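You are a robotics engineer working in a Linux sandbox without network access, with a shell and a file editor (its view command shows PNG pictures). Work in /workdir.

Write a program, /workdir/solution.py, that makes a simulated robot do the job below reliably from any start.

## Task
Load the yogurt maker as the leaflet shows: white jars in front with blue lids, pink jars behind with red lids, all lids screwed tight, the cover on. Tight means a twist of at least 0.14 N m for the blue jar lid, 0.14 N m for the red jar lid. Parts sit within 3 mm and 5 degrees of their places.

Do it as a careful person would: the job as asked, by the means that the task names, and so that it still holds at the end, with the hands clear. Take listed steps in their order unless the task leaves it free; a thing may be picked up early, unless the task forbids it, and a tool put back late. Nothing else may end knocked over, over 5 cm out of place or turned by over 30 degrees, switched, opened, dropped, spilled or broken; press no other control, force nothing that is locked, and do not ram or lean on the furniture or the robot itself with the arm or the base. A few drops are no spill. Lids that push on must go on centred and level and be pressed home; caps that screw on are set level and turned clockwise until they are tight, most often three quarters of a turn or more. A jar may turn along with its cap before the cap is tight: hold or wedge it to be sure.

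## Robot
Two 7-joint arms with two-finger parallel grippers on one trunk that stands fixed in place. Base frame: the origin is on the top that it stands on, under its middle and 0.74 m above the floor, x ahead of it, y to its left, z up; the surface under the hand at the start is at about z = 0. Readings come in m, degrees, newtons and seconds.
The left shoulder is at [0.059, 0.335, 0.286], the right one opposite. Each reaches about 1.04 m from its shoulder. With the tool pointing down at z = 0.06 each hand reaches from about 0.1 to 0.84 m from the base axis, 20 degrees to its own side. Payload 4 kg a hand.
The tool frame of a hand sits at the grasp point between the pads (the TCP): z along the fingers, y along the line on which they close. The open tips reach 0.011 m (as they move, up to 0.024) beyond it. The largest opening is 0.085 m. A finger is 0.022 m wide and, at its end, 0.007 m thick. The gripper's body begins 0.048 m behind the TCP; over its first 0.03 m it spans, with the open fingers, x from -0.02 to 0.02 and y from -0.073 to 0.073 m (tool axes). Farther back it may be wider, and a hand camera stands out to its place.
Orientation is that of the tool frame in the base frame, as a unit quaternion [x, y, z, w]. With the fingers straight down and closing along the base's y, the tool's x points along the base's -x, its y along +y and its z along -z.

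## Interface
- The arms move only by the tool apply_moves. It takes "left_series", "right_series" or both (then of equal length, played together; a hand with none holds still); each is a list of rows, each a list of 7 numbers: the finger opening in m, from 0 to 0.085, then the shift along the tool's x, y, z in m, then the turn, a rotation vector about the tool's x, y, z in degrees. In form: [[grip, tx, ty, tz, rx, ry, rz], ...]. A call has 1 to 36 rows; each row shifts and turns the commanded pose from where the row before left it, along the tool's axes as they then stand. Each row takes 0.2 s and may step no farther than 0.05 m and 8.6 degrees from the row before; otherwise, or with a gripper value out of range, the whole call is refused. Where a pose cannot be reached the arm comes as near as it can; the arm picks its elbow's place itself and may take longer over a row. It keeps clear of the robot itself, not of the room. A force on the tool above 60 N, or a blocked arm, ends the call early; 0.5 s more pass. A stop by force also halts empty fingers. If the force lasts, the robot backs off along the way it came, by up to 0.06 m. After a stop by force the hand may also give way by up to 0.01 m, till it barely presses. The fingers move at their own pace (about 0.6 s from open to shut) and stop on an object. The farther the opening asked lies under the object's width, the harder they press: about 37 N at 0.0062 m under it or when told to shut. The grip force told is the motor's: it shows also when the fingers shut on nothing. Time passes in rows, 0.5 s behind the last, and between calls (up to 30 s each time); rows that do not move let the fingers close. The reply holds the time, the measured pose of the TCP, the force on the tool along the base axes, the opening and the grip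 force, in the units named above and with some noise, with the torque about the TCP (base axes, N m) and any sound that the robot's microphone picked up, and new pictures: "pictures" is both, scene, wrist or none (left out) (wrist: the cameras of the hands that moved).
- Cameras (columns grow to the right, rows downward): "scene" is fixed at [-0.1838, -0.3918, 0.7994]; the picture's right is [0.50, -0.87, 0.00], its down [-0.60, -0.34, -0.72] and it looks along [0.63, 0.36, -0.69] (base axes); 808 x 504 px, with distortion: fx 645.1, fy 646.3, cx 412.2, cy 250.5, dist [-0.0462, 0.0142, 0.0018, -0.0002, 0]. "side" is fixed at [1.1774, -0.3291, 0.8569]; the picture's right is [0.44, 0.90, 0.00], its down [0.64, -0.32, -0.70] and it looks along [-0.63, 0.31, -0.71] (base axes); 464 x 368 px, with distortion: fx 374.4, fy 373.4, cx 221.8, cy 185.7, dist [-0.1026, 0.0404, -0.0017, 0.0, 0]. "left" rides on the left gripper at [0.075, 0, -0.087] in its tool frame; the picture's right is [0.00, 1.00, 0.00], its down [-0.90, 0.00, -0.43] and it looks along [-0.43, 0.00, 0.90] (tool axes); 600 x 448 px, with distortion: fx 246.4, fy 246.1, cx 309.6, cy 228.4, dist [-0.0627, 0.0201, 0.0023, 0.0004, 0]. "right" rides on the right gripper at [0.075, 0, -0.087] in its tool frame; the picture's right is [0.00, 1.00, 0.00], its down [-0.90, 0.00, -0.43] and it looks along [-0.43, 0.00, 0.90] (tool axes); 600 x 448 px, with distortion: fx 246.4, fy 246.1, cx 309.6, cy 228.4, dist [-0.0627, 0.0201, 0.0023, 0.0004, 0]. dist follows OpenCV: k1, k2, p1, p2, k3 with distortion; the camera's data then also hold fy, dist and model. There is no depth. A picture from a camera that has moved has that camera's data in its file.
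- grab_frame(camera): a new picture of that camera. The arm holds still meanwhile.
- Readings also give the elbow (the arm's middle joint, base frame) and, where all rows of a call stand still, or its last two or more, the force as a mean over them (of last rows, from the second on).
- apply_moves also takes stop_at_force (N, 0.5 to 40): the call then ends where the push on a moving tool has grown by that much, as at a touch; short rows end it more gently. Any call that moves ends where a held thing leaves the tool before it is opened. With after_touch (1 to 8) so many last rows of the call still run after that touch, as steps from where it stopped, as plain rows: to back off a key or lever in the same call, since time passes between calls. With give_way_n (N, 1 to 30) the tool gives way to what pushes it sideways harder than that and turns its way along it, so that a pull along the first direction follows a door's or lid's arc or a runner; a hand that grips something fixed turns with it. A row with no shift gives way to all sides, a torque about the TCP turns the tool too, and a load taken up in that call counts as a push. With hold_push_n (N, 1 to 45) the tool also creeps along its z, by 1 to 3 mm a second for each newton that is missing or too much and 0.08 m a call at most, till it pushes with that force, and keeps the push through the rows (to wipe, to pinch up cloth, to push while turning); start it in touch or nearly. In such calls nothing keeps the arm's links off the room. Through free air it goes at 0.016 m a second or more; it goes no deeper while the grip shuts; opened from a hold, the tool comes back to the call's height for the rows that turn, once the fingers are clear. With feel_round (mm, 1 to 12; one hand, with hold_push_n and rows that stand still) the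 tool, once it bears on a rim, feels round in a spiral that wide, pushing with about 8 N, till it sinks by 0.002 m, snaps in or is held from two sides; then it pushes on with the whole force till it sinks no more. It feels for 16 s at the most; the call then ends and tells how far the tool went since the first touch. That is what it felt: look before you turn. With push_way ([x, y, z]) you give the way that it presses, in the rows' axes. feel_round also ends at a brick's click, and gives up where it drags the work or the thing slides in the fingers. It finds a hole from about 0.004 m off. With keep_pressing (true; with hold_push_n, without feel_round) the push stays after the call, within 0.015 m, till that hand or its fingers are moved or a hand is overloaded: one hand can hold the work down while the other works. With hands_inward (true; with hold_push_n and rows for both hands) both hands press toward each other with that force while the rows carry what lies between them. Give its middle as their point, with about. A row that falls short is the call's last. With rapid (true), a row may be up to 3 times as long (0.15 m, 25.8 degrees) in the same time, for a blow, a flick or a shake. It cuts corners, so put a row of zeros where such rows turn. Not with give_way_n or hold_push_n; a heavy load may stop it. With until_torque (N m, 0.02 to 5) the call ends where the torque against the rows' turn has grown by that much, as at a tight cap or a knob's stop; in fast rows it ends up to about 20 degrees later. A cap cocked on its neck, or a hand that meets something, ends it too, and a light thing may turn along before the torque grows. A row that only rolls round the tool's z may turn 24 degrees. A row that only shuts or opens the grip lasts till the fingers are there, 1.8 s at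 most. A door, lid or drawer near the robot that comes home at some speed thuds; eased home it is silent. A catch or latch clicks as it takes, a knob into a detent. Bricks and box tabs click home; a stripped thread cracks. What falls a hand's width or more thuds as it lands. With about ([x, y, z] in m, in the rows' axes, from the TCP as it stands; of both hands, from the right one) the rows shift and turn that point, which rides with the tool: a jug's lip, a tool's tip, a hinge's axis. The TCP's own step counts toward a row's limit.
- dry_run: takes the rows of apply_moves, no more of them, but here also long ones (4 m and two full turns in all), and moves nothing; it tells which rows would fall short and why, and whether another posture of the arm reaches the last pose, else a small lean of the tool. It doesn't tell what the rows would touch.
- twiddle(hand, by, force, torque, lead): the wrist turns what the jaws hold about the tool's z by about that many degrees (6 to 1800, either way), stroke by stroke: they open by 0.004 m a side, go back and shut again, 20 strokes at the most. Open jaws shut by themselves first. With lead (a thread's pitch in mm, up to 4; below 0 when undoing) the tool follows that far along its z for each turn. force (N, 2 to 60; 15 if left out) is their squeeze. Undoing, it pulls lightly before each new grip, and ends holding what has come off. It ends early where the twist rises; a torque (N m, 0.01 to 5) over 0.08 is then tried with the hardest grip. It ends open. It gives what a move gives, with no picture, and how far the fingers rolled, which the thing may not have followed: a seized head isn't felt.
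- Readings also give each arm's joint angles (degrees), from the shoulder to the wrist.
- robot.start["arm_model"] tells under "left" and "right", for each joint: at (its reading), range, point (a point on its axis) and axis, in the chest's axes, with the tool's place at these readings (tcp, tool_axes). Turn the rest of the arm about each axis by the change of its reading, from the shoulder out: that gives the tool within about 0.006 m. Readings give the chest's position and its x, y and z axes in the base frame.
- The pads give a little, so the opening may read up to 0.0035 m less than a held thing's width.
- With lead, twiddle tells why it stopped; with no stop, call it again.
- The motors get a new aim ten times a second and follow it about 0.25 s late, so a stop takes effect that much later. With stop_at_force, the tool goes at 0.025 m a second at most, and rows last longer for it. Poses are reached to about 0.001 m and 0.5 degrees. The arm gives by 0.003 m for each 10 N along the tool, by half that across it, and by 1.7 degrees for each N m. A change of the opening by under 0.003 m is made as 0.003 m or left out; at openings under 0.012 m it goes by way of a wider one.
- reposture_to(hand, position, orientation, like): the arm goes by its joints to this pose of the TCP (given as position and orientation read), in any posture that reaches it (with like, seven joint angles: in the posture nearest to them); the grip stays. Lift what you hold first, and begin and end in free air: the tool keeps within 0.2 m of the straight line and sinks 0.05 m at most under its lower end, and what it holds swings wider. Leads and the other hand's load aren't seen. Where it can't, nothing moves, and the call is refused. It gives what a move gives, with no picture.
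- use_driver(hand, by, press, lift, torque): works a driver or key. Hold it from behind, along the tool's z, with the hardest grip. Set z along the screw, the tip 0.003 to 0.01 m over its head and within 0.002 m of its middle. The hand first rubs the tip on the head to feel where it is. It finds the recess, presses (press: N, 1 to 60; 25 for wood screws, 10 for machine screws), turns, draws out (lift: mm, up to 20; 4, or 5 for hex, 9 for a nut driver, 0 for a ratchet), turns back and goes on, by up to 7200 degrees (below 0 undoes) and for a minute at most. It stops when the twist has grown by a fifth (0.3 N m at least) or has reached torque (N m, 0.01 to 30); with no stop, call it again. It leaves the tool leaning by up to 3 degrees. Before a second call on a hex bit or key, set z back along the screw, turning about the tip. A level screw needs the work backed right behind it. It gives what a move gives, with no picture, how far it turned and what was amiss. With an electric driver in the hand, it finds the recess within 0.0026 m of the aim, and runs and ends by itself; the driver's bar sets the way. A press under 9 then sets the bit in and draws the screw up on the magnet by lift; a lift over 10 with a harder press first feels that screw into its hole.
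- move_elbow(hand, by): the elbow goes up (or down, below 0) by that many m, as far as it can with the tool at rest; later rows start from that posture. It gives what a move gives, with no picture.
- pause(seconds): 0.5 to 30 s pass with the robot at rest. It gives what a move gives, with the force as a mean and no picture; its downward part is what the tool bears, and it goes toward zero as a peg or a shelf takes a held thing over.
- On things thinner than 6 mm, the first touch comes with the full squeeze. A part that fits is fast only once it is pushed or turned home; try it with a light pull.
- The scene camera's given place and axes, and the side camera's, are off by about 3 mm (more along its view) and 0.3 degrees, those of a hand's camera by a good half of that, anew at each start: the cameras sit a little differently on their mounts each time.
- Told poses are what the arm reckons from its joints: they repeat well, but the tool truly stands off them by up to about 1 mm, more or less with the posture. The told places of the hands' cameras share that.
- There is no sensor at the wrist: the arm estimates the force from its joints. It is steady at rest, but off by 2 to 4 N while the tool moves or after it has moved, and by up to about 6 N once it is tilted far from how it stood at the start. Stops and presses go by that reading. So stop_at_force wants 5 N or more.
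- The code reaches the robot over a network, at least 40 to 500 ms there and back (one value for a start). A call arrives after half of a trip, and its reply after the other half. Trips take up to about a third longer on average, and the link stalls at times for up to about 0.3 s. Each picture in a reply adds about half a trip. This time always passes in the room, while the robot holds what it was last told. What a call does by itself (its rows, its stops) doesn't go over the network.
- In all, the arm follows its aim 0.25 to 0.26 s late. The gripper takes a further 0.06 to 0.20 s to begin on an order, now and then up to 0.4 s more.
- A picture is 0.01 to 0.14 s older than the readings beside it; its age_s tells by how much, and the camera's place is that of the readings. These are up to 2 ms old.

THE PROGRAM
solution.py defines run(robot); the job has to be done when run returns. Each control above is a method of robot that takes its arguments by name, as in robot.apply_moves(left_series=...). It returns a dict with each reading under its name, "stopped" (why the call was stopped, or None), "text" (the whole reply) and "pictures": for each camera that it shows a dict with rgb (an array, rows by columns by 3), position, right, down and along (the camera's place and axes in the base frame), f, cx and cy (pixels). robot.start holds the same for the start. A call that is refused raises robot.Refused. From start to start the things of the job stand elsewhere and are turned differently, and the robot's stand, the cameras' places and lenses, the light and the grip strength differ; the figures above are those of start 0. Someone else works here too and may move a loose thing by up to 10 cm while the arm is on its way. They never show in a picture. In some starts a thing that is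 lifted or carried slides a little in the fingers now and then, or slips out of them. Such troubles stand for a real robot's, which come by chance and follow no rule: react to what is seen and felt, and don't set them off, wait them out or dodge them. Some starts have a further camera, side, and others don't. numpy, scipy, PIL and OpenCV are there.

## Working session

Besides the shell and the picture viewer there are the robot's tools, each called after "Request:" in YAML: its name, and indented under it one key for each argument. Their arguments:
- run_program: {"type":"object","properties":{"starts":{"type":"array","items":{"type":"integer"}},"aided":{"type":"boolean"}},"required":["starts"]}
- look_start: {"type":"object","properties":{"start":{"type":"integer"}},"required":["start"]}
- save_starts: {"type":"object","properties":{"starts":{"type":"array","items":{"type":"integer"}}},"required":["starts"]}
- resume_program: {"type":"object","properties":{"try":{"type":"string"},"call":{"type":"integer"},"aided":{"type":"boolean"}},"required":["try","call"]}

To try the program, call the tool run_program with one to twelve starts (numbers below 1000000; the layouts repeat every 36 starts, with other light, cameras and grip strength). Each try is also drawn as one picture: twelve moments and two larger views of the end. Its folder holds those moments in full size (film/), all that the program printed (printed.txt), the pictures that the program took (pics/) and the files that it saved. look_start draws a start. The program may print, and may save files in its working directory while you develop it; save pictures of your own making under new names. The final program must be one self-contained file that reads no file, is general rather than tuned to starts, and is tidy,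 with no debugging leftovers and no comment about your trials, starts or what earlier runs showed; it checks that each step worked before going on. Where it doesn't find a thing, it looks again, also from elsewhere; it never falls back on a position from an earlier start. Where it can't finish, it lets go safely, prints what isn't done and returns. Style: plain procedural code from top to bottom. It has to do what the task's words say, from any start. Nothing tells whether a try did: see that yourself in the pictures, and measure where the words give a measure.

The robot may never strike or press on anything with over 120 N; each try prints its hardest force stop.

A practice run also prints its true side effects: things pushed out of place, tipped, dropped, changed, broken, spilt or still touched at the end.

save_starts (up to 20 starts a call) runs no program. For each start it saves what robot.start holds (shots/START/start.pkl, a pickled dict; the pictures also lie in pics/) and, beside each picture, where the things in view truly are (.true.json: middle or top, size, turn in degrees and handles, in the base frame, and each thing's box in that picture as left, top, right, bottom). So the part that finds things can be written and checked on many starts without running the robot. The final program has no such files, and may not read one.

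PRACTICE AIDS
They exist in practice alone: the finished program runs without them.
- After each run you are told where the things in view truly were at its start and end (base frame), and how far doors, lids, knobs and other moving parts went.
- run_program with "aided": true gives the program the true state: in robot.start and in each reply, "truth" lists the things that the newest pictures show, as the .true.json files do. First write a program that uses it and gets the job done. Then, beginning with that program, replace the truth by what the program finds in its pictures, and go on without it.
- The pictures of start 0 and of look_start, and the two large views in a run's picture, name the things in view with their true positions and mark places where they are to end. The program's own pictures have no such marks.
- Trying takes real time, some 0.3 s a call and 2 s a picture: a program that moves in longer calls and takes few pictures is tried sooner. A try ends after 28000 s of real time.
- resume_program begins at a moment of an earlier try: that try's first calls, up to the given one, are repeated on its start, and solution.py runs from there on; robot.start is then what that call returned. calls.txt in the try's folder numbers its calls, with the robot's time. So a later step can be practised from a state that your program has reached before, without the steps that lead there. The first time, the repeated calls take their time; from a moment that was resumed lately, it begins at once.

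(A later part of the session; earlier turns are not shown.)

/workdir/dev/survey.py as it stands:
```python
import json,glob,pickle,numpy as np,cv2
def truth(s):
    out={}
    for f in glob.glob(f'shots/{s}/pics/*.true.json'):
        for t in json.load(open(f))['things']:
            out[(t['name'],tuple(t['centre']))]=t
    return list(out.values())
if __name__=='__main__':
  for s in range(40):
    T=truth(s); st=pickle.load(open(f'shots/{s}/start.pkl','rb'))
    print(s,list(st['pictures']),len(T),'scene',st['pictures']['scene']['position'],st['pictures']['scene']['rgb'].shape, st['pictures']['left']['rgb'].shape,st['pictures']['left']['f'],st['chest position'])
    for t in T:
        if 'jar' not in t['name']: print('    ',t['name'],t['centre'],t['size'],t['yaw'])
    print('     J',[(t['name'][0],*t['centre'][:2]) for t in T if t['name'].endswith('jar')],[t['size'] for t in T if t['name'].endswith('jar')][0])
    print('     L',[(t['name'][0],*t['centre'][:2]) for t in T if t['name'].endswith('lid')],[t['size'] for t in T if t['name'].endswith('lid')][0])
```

View /workdir/dev/m0.png

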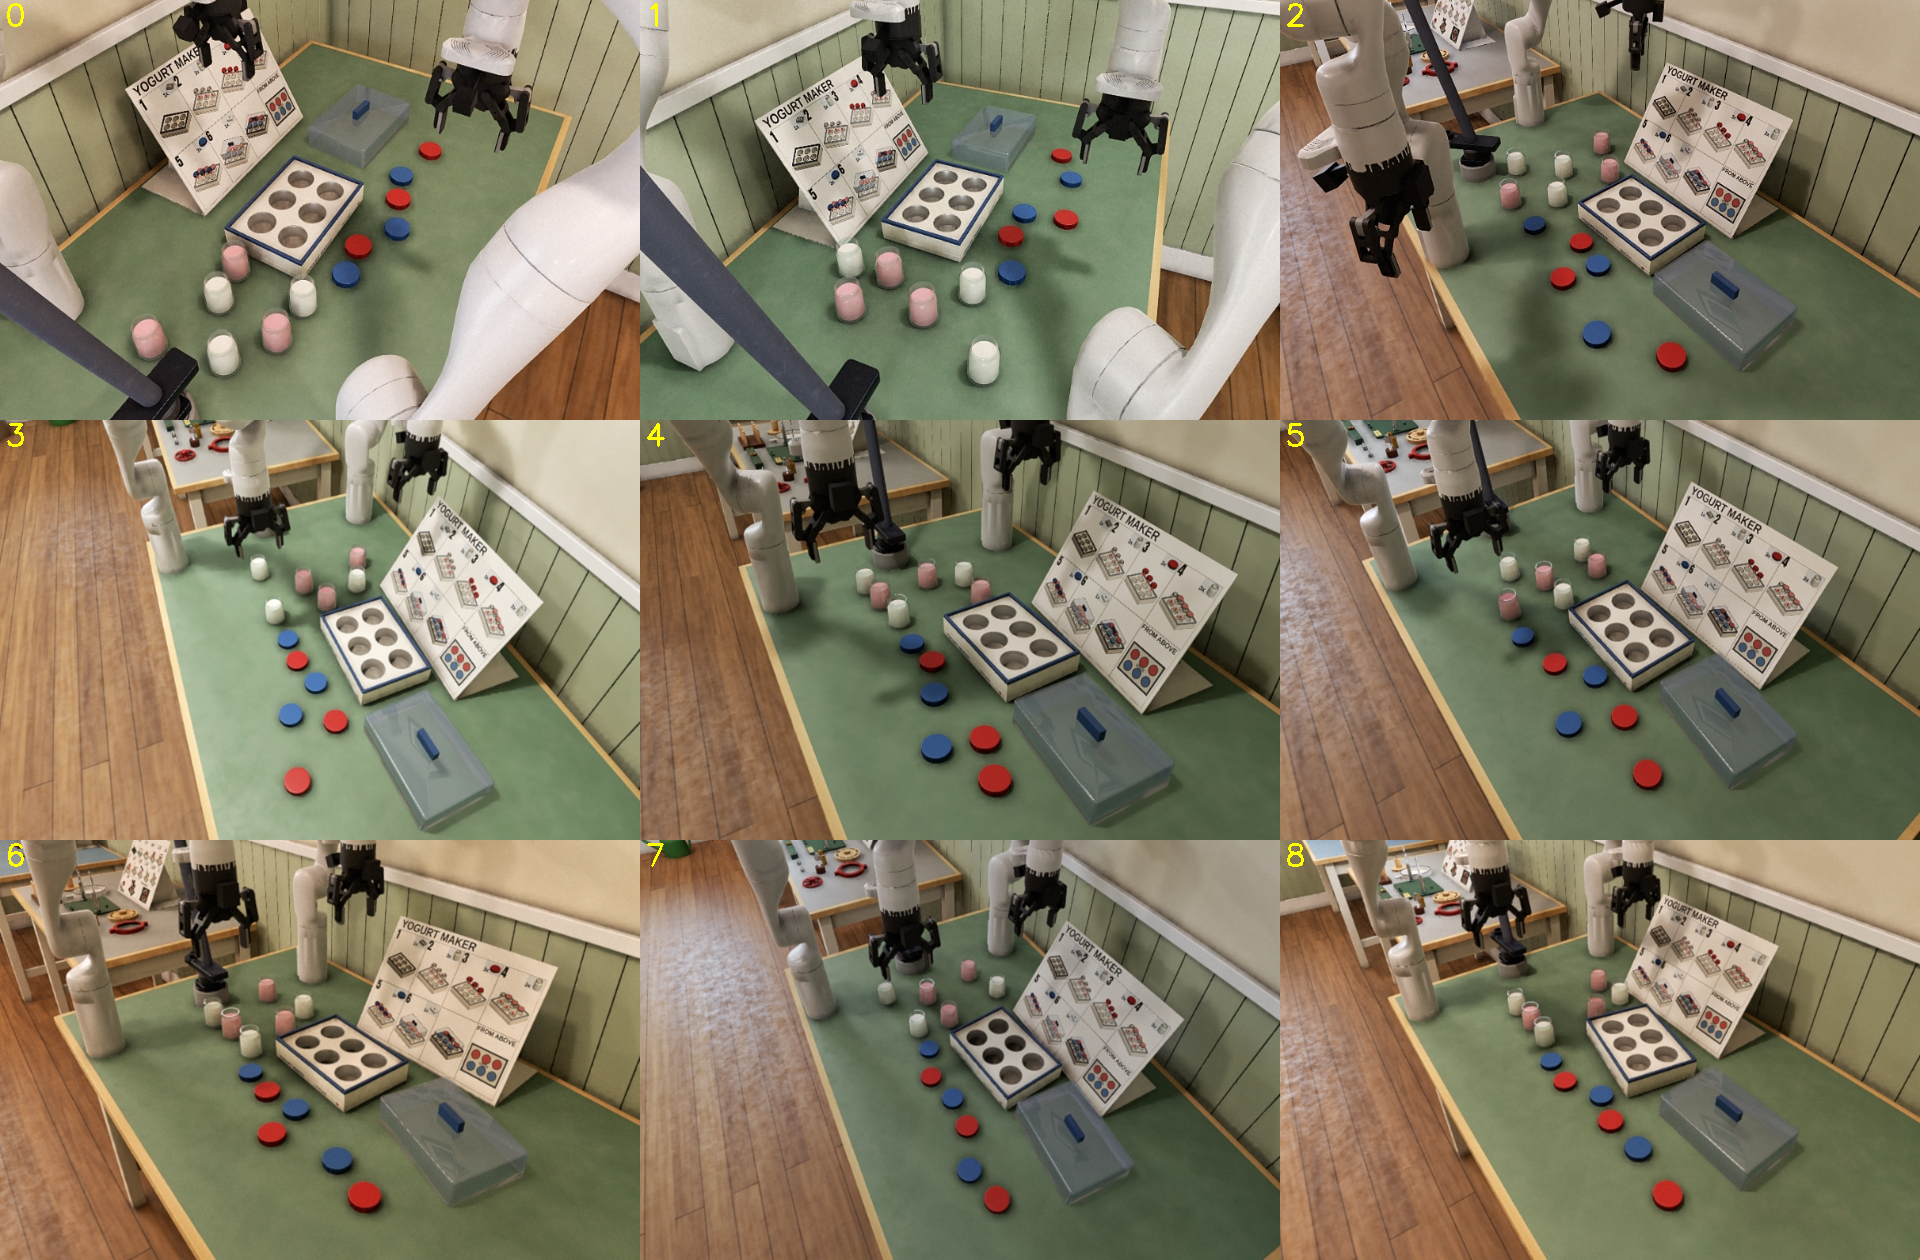

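```bash
cd /workdir; python3 dev/survey.py | sed -n 127,240p | cut -c1-150; python3 -c "
import cv2,numpy as np
im=cv2.imread('shots/4/pics/000_scene.png'); c=im[60:380,470:780]; cv2.imwrite('dev/leaf.png',cv2.resize(c,None,fx=4,fy=4,interpolation=cv2.INTER_CUBIC))"
```

```text
21 ['scene', 'right', 'left', 'side'] 15 scene [-0.1138 -0.1997  0.8294] (504, 808, 3) (448, 600, 3) 246.4 [0.0, 0.0001, 0.2858]
     yogurt maker base [0.58, 0.07, 0.027] [0.262, 0.186, 0.054] 2.0
     clear cover [0.902, 0.1, 0.039] [0.245, 0.169, 0.078] 0.0
     yogurt maker leaflet [0.499, 0.305, 0.133] [0.42, 0.193, 0.265] -2.0
     J [('w', 0.4, -0.026), ('w', 0.323, 0.063), ('w', 0.201, -0.07), ('p', 0.401, 0.062), ('p', 0.366, -0.127), ('p', 0.23, 0.095)] [0.054, 0.054, 0.
     L [('b', 0.467, -0.106), ('b', 0.661, -0.107), ('b', 0.84, -0.079), ('r', 0.564, -0.124), ('r', 0.751, -0.141), ('r', 0.944, -0.142)] [0.055, 0.0
22 ['scene', 'right', 'left', 'side'] 15 scene [ 1.1536 -0.4411  0.8299] (504, 808, 3) (448, 600, 3) 246.4 [-0.0001, 0.0, 0.2858]
     yogurt maker base [0.495, 0.09, 0.027] [0.262, 0.186, 0.054] -5.0
     clear cover [0.812, 0.096, 0.039] [0.245, 0.169, 0.078] -8.0
     yogurt maker leaflet [0.442, 0.327, 0.133] [0.42, 0.193, 0.265] 2.0
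     J [('w', 0.291, -0.069), ('w', 0.252, 0.159), ('w', 0.157, -0.162), ('p', 0.292, 0.034), ('p', 0.197, -0.006), ('p', 0.149, 0.208)] [0.054, 0.054
     L [('b', 0.391, -0.099), ('b', 0.57, -0.071), ('b', 0.665, -0.196), ('r', 0.483, -0.112), ('r', 0.719, -0.08), ('r', 0.866, -0.07)] [0.055, 0.055
23 ['scene', 'right', 'left', 'side'] 15 scene [ 0.6938 -0.9144  0.8127] (504, 808, 3) (448, 600, 3) 246.4 [0.0, -0.0001, 0.2856]
     yogurt maker base [0.474, -0.157, 0.027] [0.262, 0.186, 0.054] -39.0
     clear cover [0.704, -0.372, 0.039] [0.245, 0.169, 0.078] -39.0
     yogurt maker leaflet [0.57, 0.101, 0.133] [0.42, 0.193, 0.265] -39.0
     J [('w', 0.28, -0.08), ('w', 0.322, 0.088), ('w', 0.102, 0.016), ('p', 0.338, -0.029), ('p', 0.145, -0.078), ('p', 0.265, 0.184)] [0.054, 0.054, 
     L [('b', 0.245, -0.25), ('b', 0.393, -0.324), ('b', 0.42, -0.502), ('r', 0.339, -0.262), ('r', 0.476, -0.42), ('r', 0.577, -0.469)] [0.055, 0.055
24 ['scene', 'right', 'left', 'side'] 15 scene [ 1.2752 -0.5373  0.7288] (504, 808, 3) (448, 600, 3) 246.4 [0.0, -0.0002, 0.2858]
     yogurt maker base [0.583, 0.031, 0.027] [0.262, 0.186, 0.054] 3.0
     clear cover [0.896, 0.013, 0.039] [0.245, 0.169, 0.078] -15.0
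     yogurt maker leaflet [0.651, 0.272, 0.133] [0.42, 0.193, 0.265] -2.0
     J [('w', 0.398, -0.051), ('w', 0.319, 0.09), ('w', 0.194, -0.068), ('p', 0.4, 0.025), ('p', 0.384, -0.136), ('p', 0.183, 0.054)] [0.054, 0.054, 0
     L [('b', 0.478, -0.187), ('b', 0.664, -0.156), ('b', 0.83, -0.16), ('r', 0.583, -0.137), ('r', 0.743, -0.201), ('r', 0.938, -0.167)] [0.055, 0.05
25 ['scene', 'right', 'left', 'side'] 15 scene [ 0.6045 -0.7081  0.9691] (504, 808, 3) (448, 600, 3) 246.4 [-0.0, 0.0, 0.2859]
     yogurt maker base [0.396, -0.091, 0.027] [0.262, 0.186, 0.054] -55.0
     clear cover [0.634, -0.328, 0.039] [0.245, 0.169, 0.078] -48.0
     yogurt maker leaflet [0.576, 0.091, 0.133] [0.42, 0.193, 0.265] -42.0
     J [('w', 0.162, -0.032), ('w', 0.255, 0.205), ('w', 0.069, -0.088), ('p', 0.28, 0.072), ('p', 0.131, 0.056), ('p', 0.067, 0.126)] [0.054, 0.054, 
     L [('b', 0.193, -0.142), ('b', 0.318, -0.255), ('b', 0.457, -0.377), ('r', 0.257, -0.194), ('r', 0.378, -0.336), ('r', 0.405, -0.461)] [0.055, 0.
26 ['scene', 'right', 'left', 'side'] 15 scene [ 1.0549 -0.43    0.9543] (504, 808, 3) (448, 600, 3) 246.4 [0.0001, -0.0, 0.2858]
     yogurt maker base [0.6, 0.091, 0.027] [0.262, 0.186, 0.054] -1.0
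     clear cover [0.941, 0.082, 0.039] [0.245, 0.169, 0.078] -1.0
     yogurt maker leaflet [0.539, 0.332, 0.133] [0.42, 0.193, 0.265] 1.0
     J [('w', 0.41, -0.041), ('w', 0.311, 0.157), ('w', 0.228, -0.031), ('p', 0.369, 0.067), ('p', 0.376, -0.144), ('p', 0.228, 0.092)] [0.054, 0.054,
     L [('b', 0.49, -0.108), ('b', 0.662, -0.091), ('b', 0.738, -0.18), ('r', 0.566, -0.059), ('r', 0.788, -0.099), ('r', 0.907, -0.056)] [0.055, 0.05
27 ['scene', 'right', 'left', 'side'] 15 scene [-0.2815 -0.198   0.6499] (504, 808, 3) (448, 600, 3) 246.4 [-0.0001, -0.0001, 0.2857]
     yogurt maker base [0.52, 0.095, 0.027] [0.262, 0.186, 0.054] -2.0
     clear cover [0.843, 0.055, 0.039] [0.245, 0.169, 0.078] -9.0
     yogurt maker leaflet [0.441, 0.318, 0.133] [0.42, 0.193, 0.265] 0.0
     J [('w', 0.309, -0.074), ('w', 0.249, 0.157), ('w', 0.149, -0.126), ('p', 0.302, 0.075), ('p', 0.195, -0.036), ('p', 0.171, 0.07)] [0.054, 0.054,
     L [('b', 0.397, -0.087), ('b', 0.561, -0.109), ('b', 0.698, -0.173), ('r', 0.48, -0.145), ('r', 0.689, -0.098), ('r', 0.852, -0.112)] [0.055, 0.0
28 ['scene', 'right', 'left', 'side'] 15 scene [ 1.1897 -0.6712  0.6406] (504, 808, 3) (448, 600, 3) 246.4 [0.0, -0.0002, 0.2859]
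     yogurt maker base [0.6, 0.091, 0.027] [0.262, 0.186, 0.054] 3.0
     clear cover [0.925, 0.061, 0.039] [0.245, 0.169, 0.078] -5.0
     yogurt maker leaflet [0.589, 0.317, 0.133] [0.42, 0.193, 0.265] -3.0
     J [('w', 0.411, -0.017), ('w', 0.38, 0.15), ('w', 0.301, 0.049), ('p', 0.381, 0.066), ('p', 0.335, -0.047), ('p', 0.228, -0.007)] [0.054, 0.054, 
     L [('b', 0.426, -0.126), ('b', 0.654, -0.102), ('b', 0.824, -0.102), ('r', 0.561, -0.143), ('r', 0.734, -0.111), ('r', 0.93, -0.12)] [0.055, 0.05
29 ['scene', 'right', 'left', 'side'] 15 scene [-0.1531  0.2577  0.9868] (504, 808, 3) (448, 600, 3) 246.4 [0.0, 0.0001, 0.2858]
     yogurt maker base [0.345, -0.221, 0.027] [0.262, 0.186, 0.054] -91.0
     clear cover [0.382, -0.522, 0.039] [0.245, 0.169, 0.078] -99.0
     yogurt maker leaflet [0.614, -0.106, 0.133] [0.42, 0.193, 0.265] -90.0
     J [('w', 0.201, -0.01), ('w', 0.466, 0.074), ('w', 0.139, 0.148), ('p', 0.346, -0.028), ('p', 0.284, 0.081), ('p', 0.455, 0.199)] [0.054, 0.054, 
     L [('b', 0.186, -0.099), ('b', 0.204, -0.258), ('b', 0.138, -0.43), ('r', 0.203, -0.184), ('r', 0.198, -0.349), ('r', 0.135, -0.528)] [0.055, 0.0
30 ['scene', 'right', 'left', 'side'] 15 scene [-0.0016 -1.0221  0.7447] (504, 808, 3) (448, 600, 3) 246.4 [0.0, -0.0001, 0.2857]
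     yogurt maker base [0.399, -0.27, 0.027] [0.262, 0.186, 0.054] -90.0
     clear cover [0.42, -0.567, 0.039] [0.245, 0.169, 0.078] -86.0
     yogurt maker leaflet [0.643, -0.151, 0.133] [0.42, 0.193, 0.265] -91.0
     J [('w', 0.281, -0.058), ('w', 0.449, 0.033), ('w', 0.191, 0.048), ('p', 0.443, -0.091), ('p', 0.347, 0.068), ('p', 0.476, 0.13)] [0.054, 0.054, 
     L [('b', 0.23, -0.141), ('b', 0.244, -0.316), ('b', 0.268, -0.471), ('r', 0.232, -0.221), ('r', 0.255, -0.395), ('r', 0.16, -0.536)] [0.055, 0.05
31 ['scene', 'right', 'left', 'side'] 15 scene [-0.2998 -0.0926  0.9651] (504, 808, 3) (448, 600, 3) 246.4 [0.0, -0.0001, 0.2857]
     yogurt maker base [0.406, -0.083, 0.027] [0.262, 0.186, 0.054] -46.0
     clear cover [0.655, -0.319, 0.039] [0.245, 0.169, 0.078] -33.0
     yogurt maker leaflet [0.5, 0.164, 0.133] [0.42, 0.193, 0.265] -48.0
     J [('w', 0.214, -0.015), ('w', 0.316, 0.127), ('w', 0.034, 0.113), ('p', 0.264, 0.061), ('p', 0.082, -0.054), ('p', 0.119, 0.063)] [0.054, 0.054,
     L [('b', 0.194, -0.138), ('b', 0.309, -0.279), ('b', 0.342, -0.387), ('r', 0.244, -0.205), ('r', 0.42, -0.328), ('r', 0.457, -0.422)] [0.055, 0.0
32 ['scene', 'right', 'left', 'side'] 15 scene [-0.2211  0.3342  0.9212] (504, 808, 3) (448, 600, 3) 246.4 [-0.0001, 0.0, 0.2858]
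     yogurt maker base [0.365, -0.1, 0.027] [0.262, 0.186, 0.054] -90.0
     clear cover [0.393, -0.441, 0.039] [0.245, 0.169, 0.078] -87.0
     yogurt maker leaflet [0.637, -0.054, 0.133] [0.42, 0.193, 0.265] -88.0
     J [('w', 0.272, 0.088), ('w', 0.466, 0.12), ('w', 0.255, 0.293), ('p', 0.377, 0.096), ('p', 0.149, 0.155), ('p', 0.338, 0.317)] [0.054, 0.054, 0.
     L [('b', 0.126, -0.096), ('b', 0.214, -0.169), ('b', 0.151, -0.321), ('r', 0.227, -0.09), ('r', 0.247, -0.286), ('r', 0.234, -0.408)] [0.055, 0.0
33 ['scene', 'right', 'left', 'side'] 15 scene [ 1.1432 -0.2876  0.9971] (504, 808, 3) (448, 600, 3) 246.4 [0.0001, 0.0, 0.2859]
     yogurt maker base [0.596, 0.089, 0.027] [0.262, 0.186, 0.054] -4.0
     clear cover [0.92, 0.094, 0.039] [0.245, 0.169, 0.078] 9.0
     yogurt maker leaflet [0.675, 0.313, 0.133] [0.42, 0.193, 0.265] 0.0
     J [('w', 0.397, -0.077), ('w', 0.306, 0.096), ('w', 0.197, -0.051), ('p', 0.393, 0.124), ('p', 0.307, -0.06), ('p', 0.203, 0.14)] [0.054, 0.054, 
     L [('b', 0.491, -0.108), ('b', 0.668, -0.131), ('b', 0.819, -0.079), ('r', 0.579, -0.082), ('r', 0.745, -0.095), ('r', 0.946, -0.11)] [0.055, 0.0
34 ['scene', 'right', 'left', 'side'] 15 scene [ 0.007  -1.0265  0.7503] (504, 808, 3) (448, 600, 3) 246.4 [-0.0003, -0.0001, 0.2858]
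     yogurt maker base [0.43, -0.247, 0.027] [0.262, 0.186, 0.054] -89.0
     clear cover [0.453, -0.584, 0.039] [0.245, 0.169, 0.078] -86.0
     yogurt maker leaflet [0.681, -0.261, 0.133] [0.42, 0.193, 0.265] -89.0
     J [('w', 0.313, -0.044), ('w', 0.503, 0.051), ('w', 0.217, 0.066), ('p', 0.462, -0.045), ('p', 0.206, -0.044), ('p', 0.379, 0.109)] [0.054, 0.054
     L [('b', 0.286, -0.148), ('b', 0.259, -0.309), ('b', 0.16, -0.36), ('r', 0.257, -0.221), ('r', 0.275, -0.425), ('r', 0.168, -0.541)] [0.055, 0.05
35 ['scene', 'right', 'left', 'side'] 15 scene [ 1.248  -0.2007  0.9039] (504, 808, 3) (448, 600, 3) 246.4 [-0.0, 0.0, 0.2857]
     yogurt maker base [0.616, 0.098, 0.027] [0.262, 0.186, 0.054] -177.0
     clear cover [0.928, 0.075, 0.039] [0.245, 0.169, 0.078] 3.0
     yogurt maker leaflet [0.619, 0.325, 0.133] [0.42, 0.193, 0.265] 3.0
     J [('w', 0.4, -0.006), ('w', 0.328, 0.178), ('w', 0.368, -0.134), ('p', 0.4, 0.094), ('p', 0.307, 0.018), ('p', 0.221, 0.19)] [0.054, 0.054, 0.06
     L [('b', 0.48, -0.113), ('b', 0.661, -0.081), ('b', 0.694, -0.205), ('r', 0.579, -0.093), ('r', 0.748, -0.119), ('r', 0.941, -0.086)] [0.055, 0.0
36 ['scene', 'right', 'left', 'side'] 15 scene [-0.2064 -0.3884  0.7745] (504, 808, 3) (448, 600, 3) 246.4 [-0.0, -0.0001, 0.2858]
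     yogurt maker base [0.475, 0.054, 0.027] [0.262, 0.186, 0.054] 0.0
     clear cover [0.829, 0.082, 0.039] [0.245, 0.169, 0.078] -5.0
     yogurt maker leaflet [0.595, 0.339, 0.133] [0.42, 0.193, 0.265] 1.0
     J [('w', 0.298, -0.07), ('w', 0.225, 0.07), ('w', 0.133, -0.012), ('p', 0.301, 0.089), ('p', 0.214, -0.067), ('p', 0.092, 0.119)] [0.054, 0.054, 
     L [('b', 0.4, -0.106), ('b', 0.561, -0.145), ('b', 0.719, -0.085), ('r', 0.475, -0.095), ('r', 0.644, -0.111), ('r', 0.843, -0.111)] [0.055, 0.05
37 ['scene', 'right', 'left', 'side'] 15 scene [-0.2096 -0.3055  0.6725] (504, 808, 3) (448, 600, 3) 246.4 [-0.0, 0.0, 0.2858]
     yogurt maker base [0.54, 0.082, 0.027] [0.262, 0.186, 0.054] -2.0
     clear cover [0.888, 0.08, 0.039] [0.245, 0.169, 0.078] -3.0
     yogurt maker leaflet [0.557, 0.337, 0.133] [0.42, 0.193, 0.265] 0.0
     J [('w', 0.336, -0.062), ('w', 0.305, 0.19), ('w', 0.192, -0.138), ('p', 0.313, 0.104), ('p', 0.256, 0.002), ('p', 0.216, 0.132)] [0.054, 0.054, 
     L [('b', 0.416, -0.117), ('b', 0.607, -0.088), ('b', 0.786, -0.163), ('r', 0.52, -0.082), ('r', 0.622, -0.184), ('r', 0.89, -0.116)] [0.055, 0.05
38 ['scene', 'right', 'left', 'side'] 15 scene [-0.6129  0.1867  0.836 ] (504, 808, 3) (448, 600, 3) 246.4 [0.0, 0.0001, 0.286]
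     yogurt maker base [0.495, -0.167, 0.027] [0.262, 0.186, 0.054] -40.0
     clear cover [0.69, -0.384, 0.039] [0.245, 0.169, 0.078] -42.0
     yogurt maker leaflet [0.636, 0.044, 0.133] [0.42, 0.193, 0.265] -43.0
     J [('w', 0.267, -0.099), ('w', 0.251, 0.03), ('w', 0.112, 0.022), ('p', 0.387, 0.031), ('p', 0.145, -0.127), ('p', 0.339, 0.173)] [0.054, 0.054, 
     L [('b', 0.233, -0.204), ('b', 0.416, -0.312), ('b', 0.447, -0.493), ('r', 0.363, -0.247), ('r', 0.347, -0.364), ('r', 0.595, -0.519)] [0.055, 0.
39 ['scene', 'right', 'left', 'side'] 15 scene [ 1.2728 -0.5078  0.714 ] (504, 808, 3) (448, 600, 3) 246.4 [-0.0, -0.0001, 0.2858]
     yogurt maker base [0.623, 0.096, 0.027] [0.262, 0.186, 0.054] 0.0
     clear cover [0.925, 0.068, 0.039] [0.245, 0.169, 0.078] 2.0
     yogurt maker leaflet [0.623, 0.32, 0.133] [0.42, 0.193, 0.265] -3.0
     J [('w', 0.408, -0.1), ('w', 0.386, 0.165), ('w', 0.223, -0.088), ('p', 0.42, 0.053), ('p', 0.329, 0.018), ('p', 0.296, 0.211)] [0.054, 0.054, 0.
     L [('b', 0.5, -0.094), ('b', 0.655, -0.075), ('b', 0.714, -0.162), ('r', 0.575, -0.095), ('r', 0.769, -0.073), ('r', 0.864, -0.201)] [0.055, 0.05
```

View /workdir/dev/leaf.png

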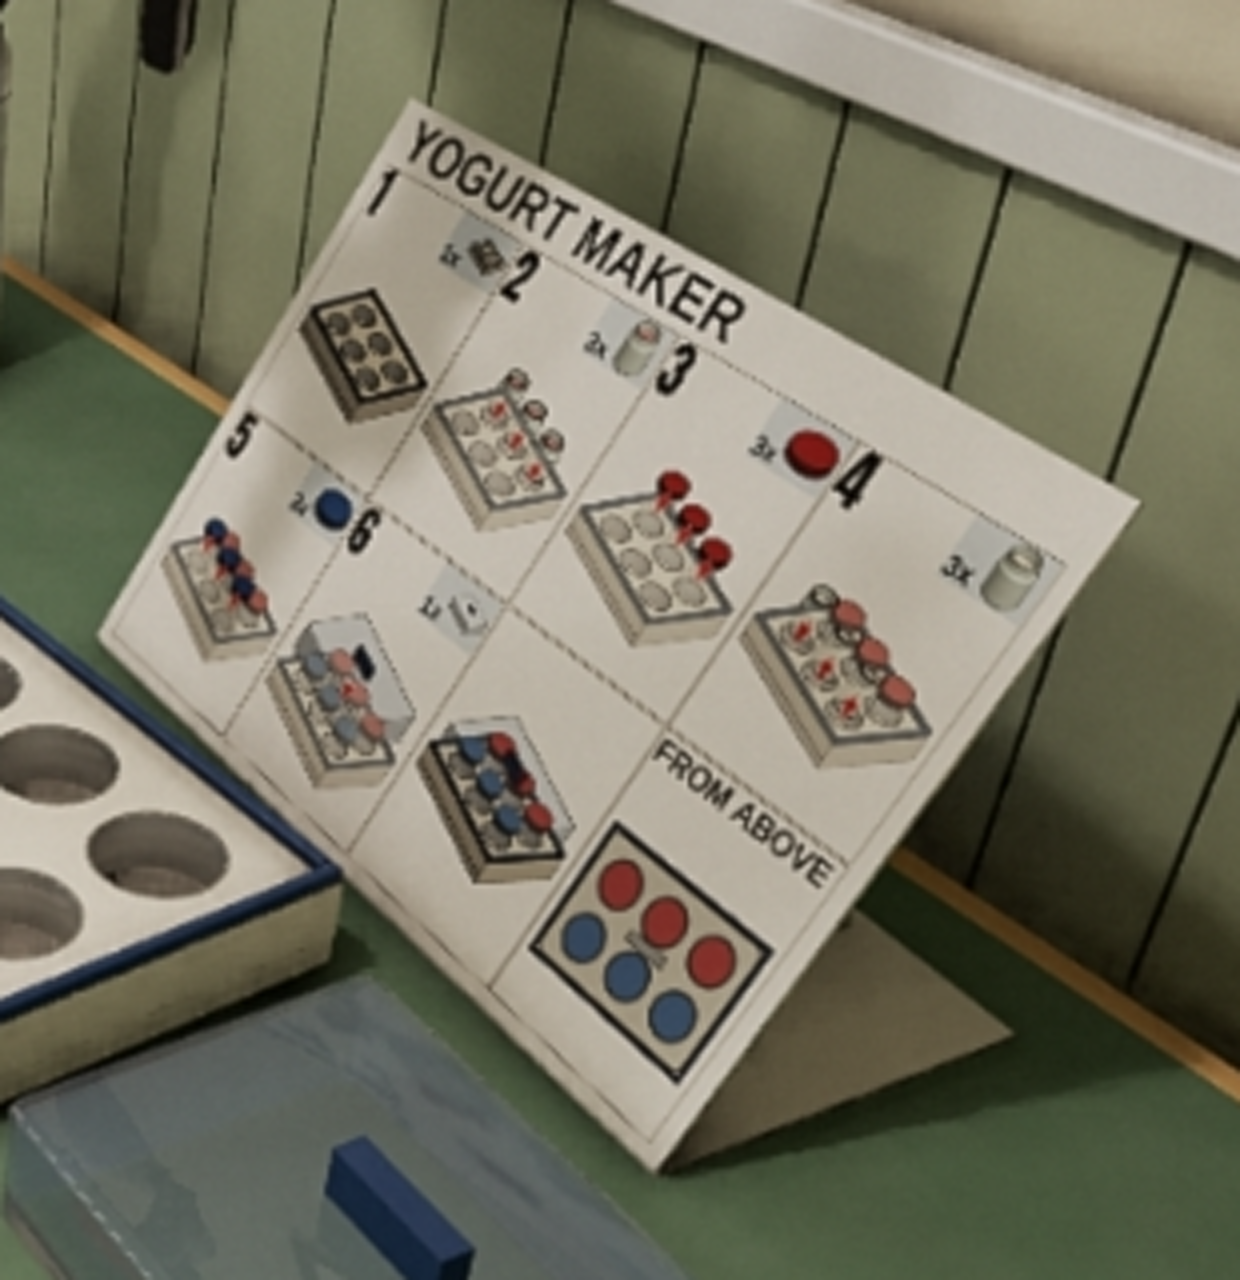

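View /workdir/dev/m1.png

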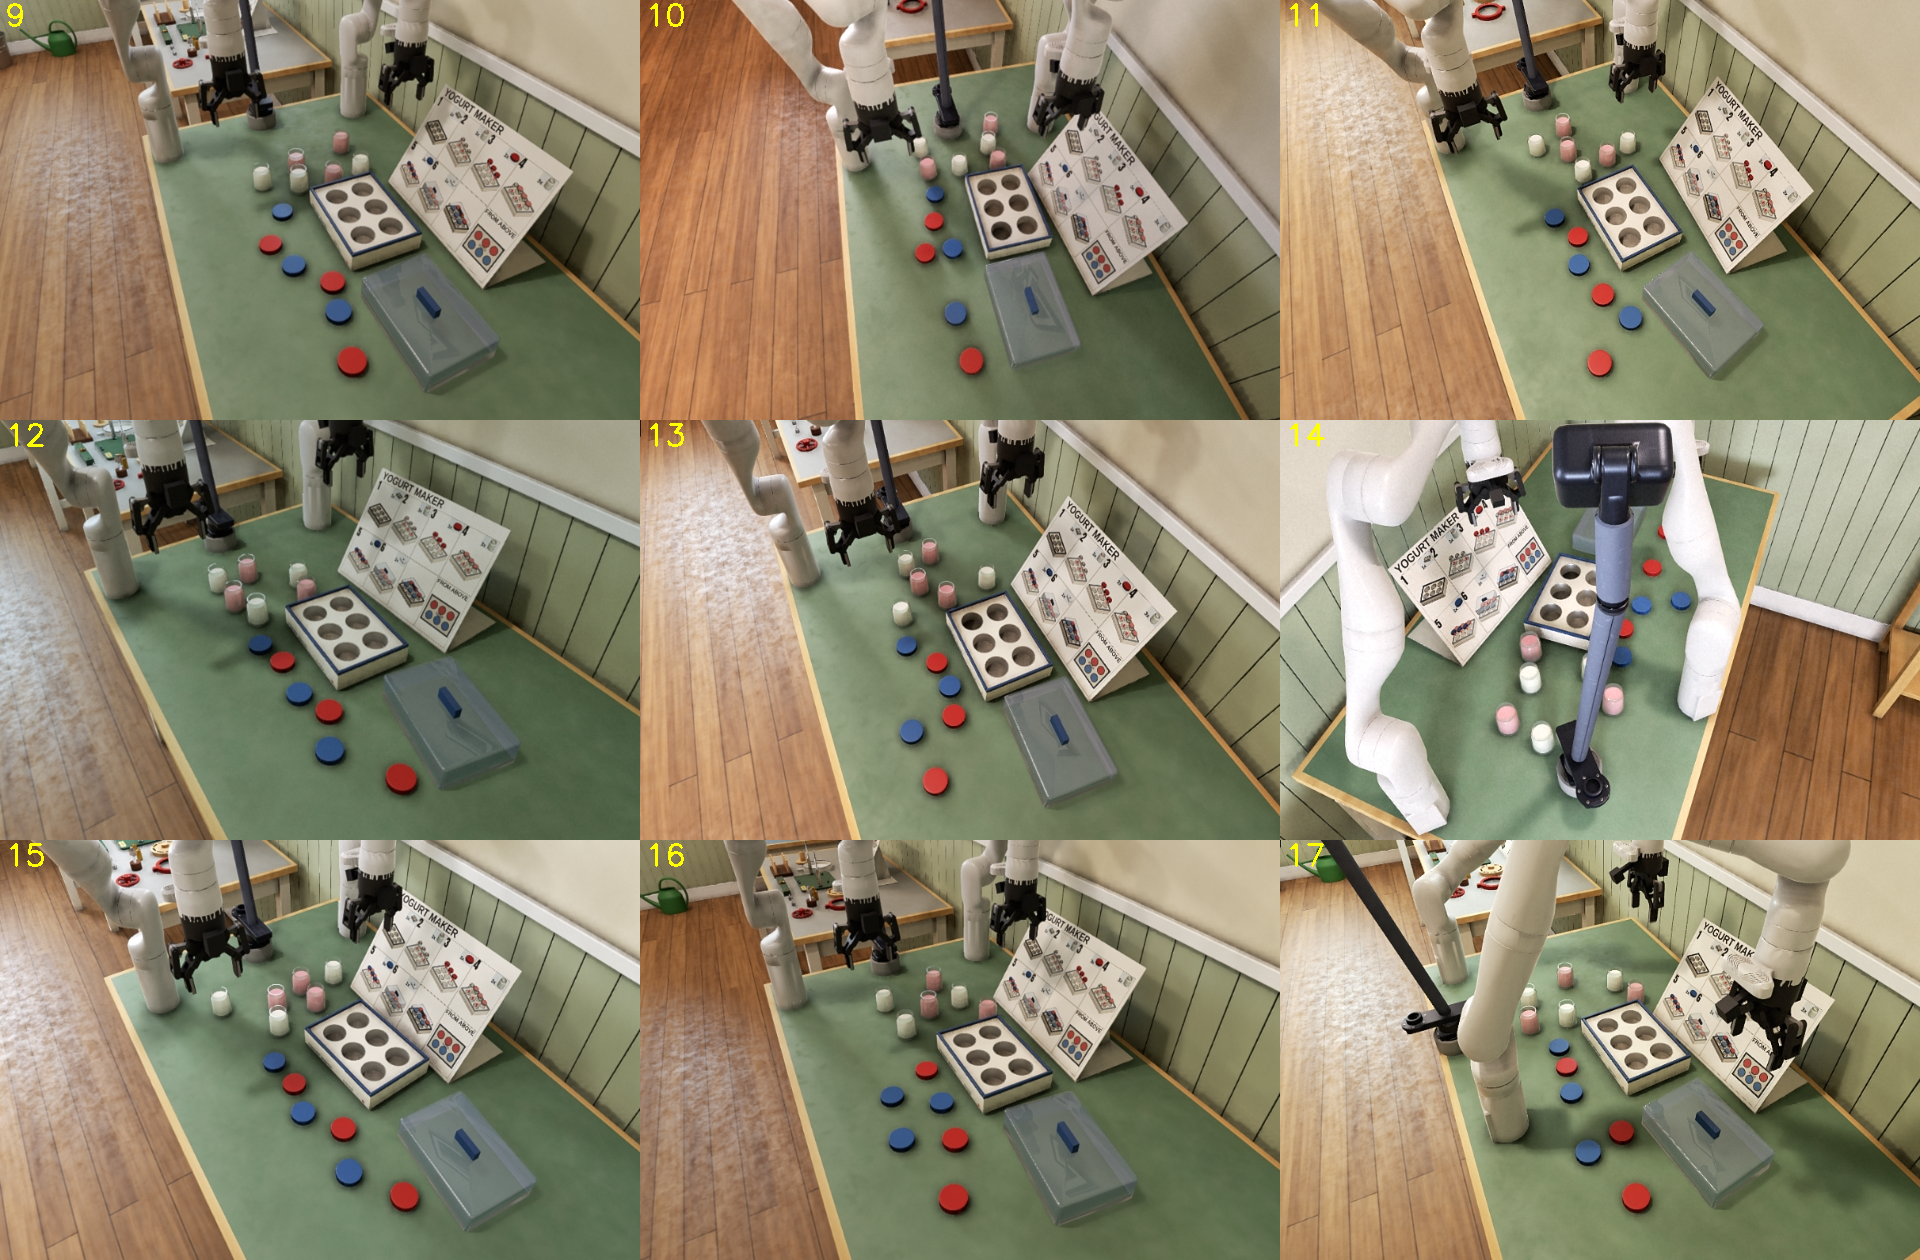

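Request:
look_start:
  start: 35

```text
time: 0.0
left_position: [0.4175, 0.1924, 0.3428]
left_orientation: [0.0, 1.0, 0.0, 0.0]
left_wrist_force: [0.0, 0.0, 0.0]
left_torque: [0.0, 0.0, 0.0]
left_grip_width: 0.0853
left_grip_force: 0.0
left_joint angles: [-2.3, 11.9, -28.9, 88.1, 5.8, 81.5, 153.0]
left_elbow: [0.1431, 0.34, 0.6979]
right_position: [0.4251, -0.1756, 0.3085]
right_orientation: [0.0, 1.0, 0.0, 0.001]
right_wrist_force: [0.0, 0.0, 0.0]
right_torque: [0.0, 0.0, 0.0]
right_grip_width: 0.0853
right_grip_force: 0.0
right_joint angles: [-11.0, 17.8, -45.4, 90.7, 12.9, 76.8, 144.0]
right_elbow: [0.1801, -0.361, 0.6881]
chest position: [-0.0, 0.0, 0.2857]
chest axes: [[1.0, 0.0, 0.0], [0.0, 1.0, 0.0], [0.0, 0.0, 1.0]]
pictures: runs/004_start35/pics/000_scene.png, runs/004_start35/pics/000_right.png, runs/004_start35/pics/000_left.png, runs/004_start35/pics/000_side.png
```

```bash
cd /workdir; python3 -c "
import cv2,numpy as np
ims=[]
for s in [35,33,17,30,34,2,23,25]:
    import json
    for cam in ['scene']:
        T=json.load(open(f'shots/{s}/pics/000_{cam}.true.json'))['things']
        b=[t for t in T if 'base' in t['name']][0]['box']
        im=cv2.imread(f'shots/{s}/pics/000_{cam}.png'); cx=(b[0]+b[2])//2; cy=(b[1]+b[3])//2
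        c=cv2.resize(im[cy-90:cy+90,cx-110:cx+110],None,fx=2.2,fy=2.2,interpolation=cv2.INTER_CUBIC); cv2.putText(c,str(s),(5,25),0,1,(0,255,255),2); ims.append(c)
cv2.imwrite('dev/a.png',np.vstack([np.hstack(ims[:4]),np.hstack(ims[4:])]))
"; ls runs
```

```text
002_start1
004_start35
```

View /workdir/dev/a.png

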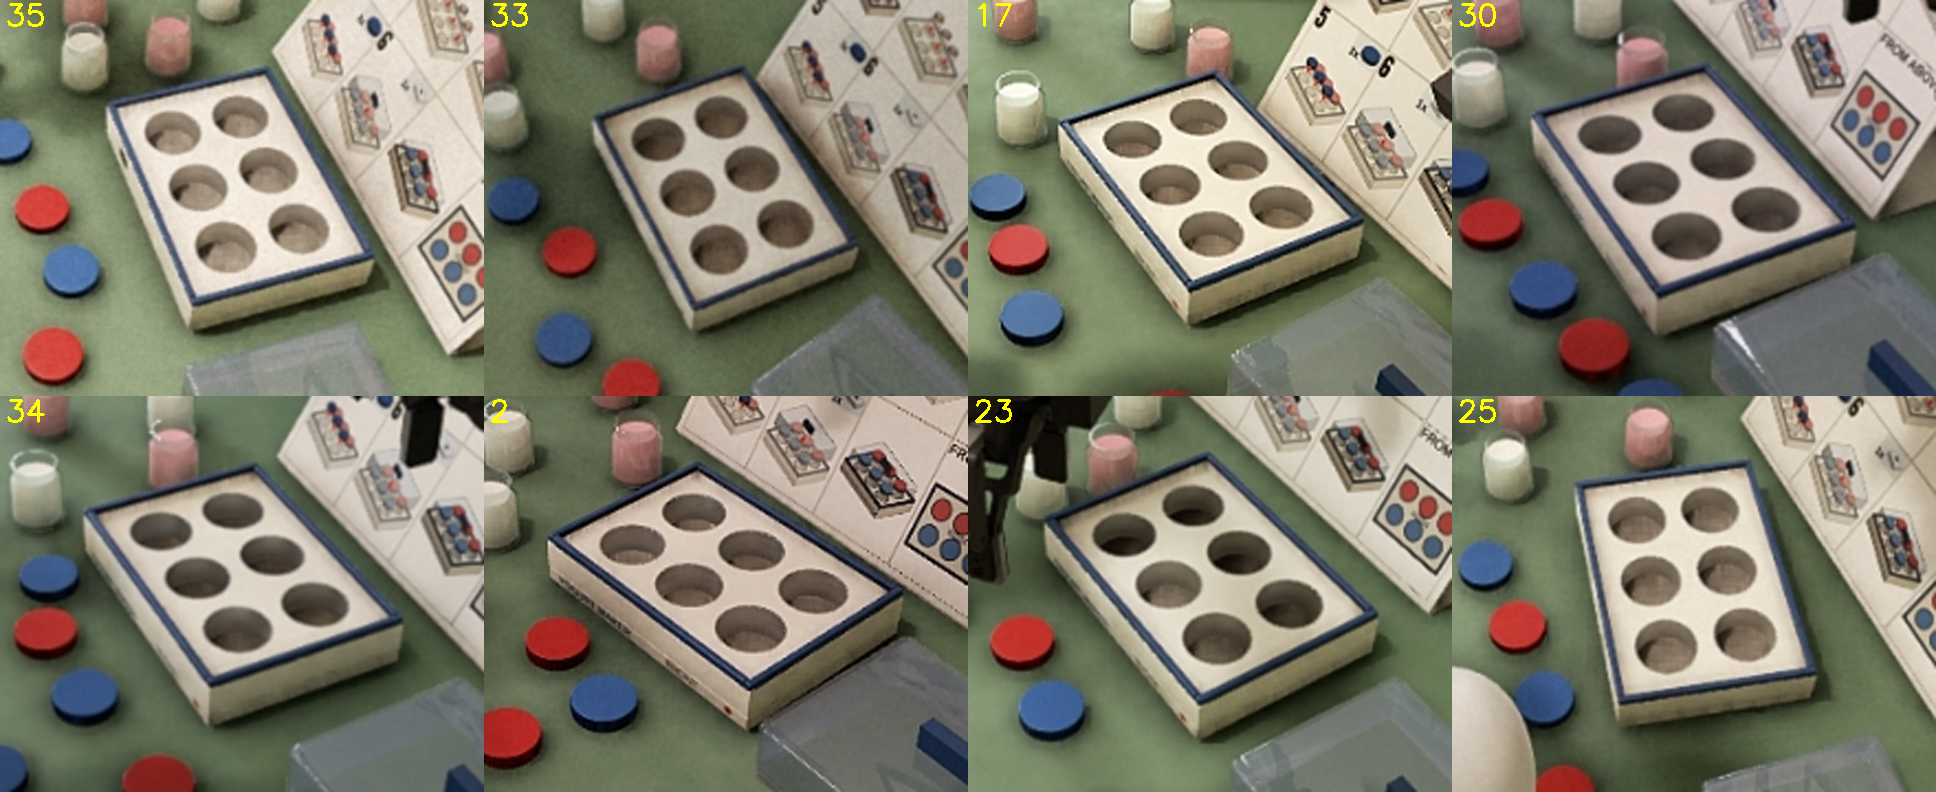

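View /workdir/runs/004_start35/pics/000_scene.png

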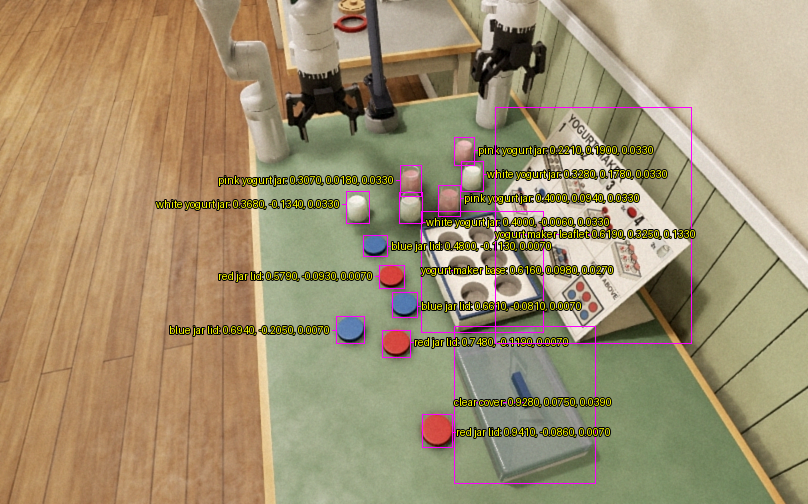

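View /workdir/shots/35/pics/000_right.png

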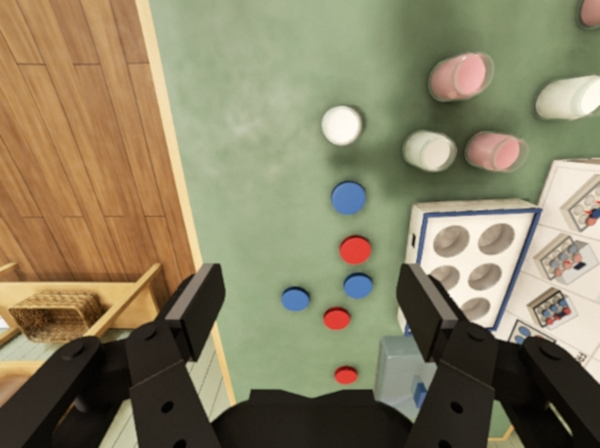

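```bash
cd /workdir; python3 -c "
import cv2,numpy as np
ims=[]
for s in [0,2,5,10,14,17,18,25,29,31,32,35]:
    im=cv2.imread(f'shots/{s}/pics/000_side.png'); cv2.putText(im,str(s),(5,25),0,1,(0,255,255),2); ims.append(im)
cv2.imwrite('dev/a.png',np.vstack([np.hstack(ims[:4]),np.hstack(ims[4:8]),np.hstack(ims[8:])]))
"
```

```text
(no output)
```

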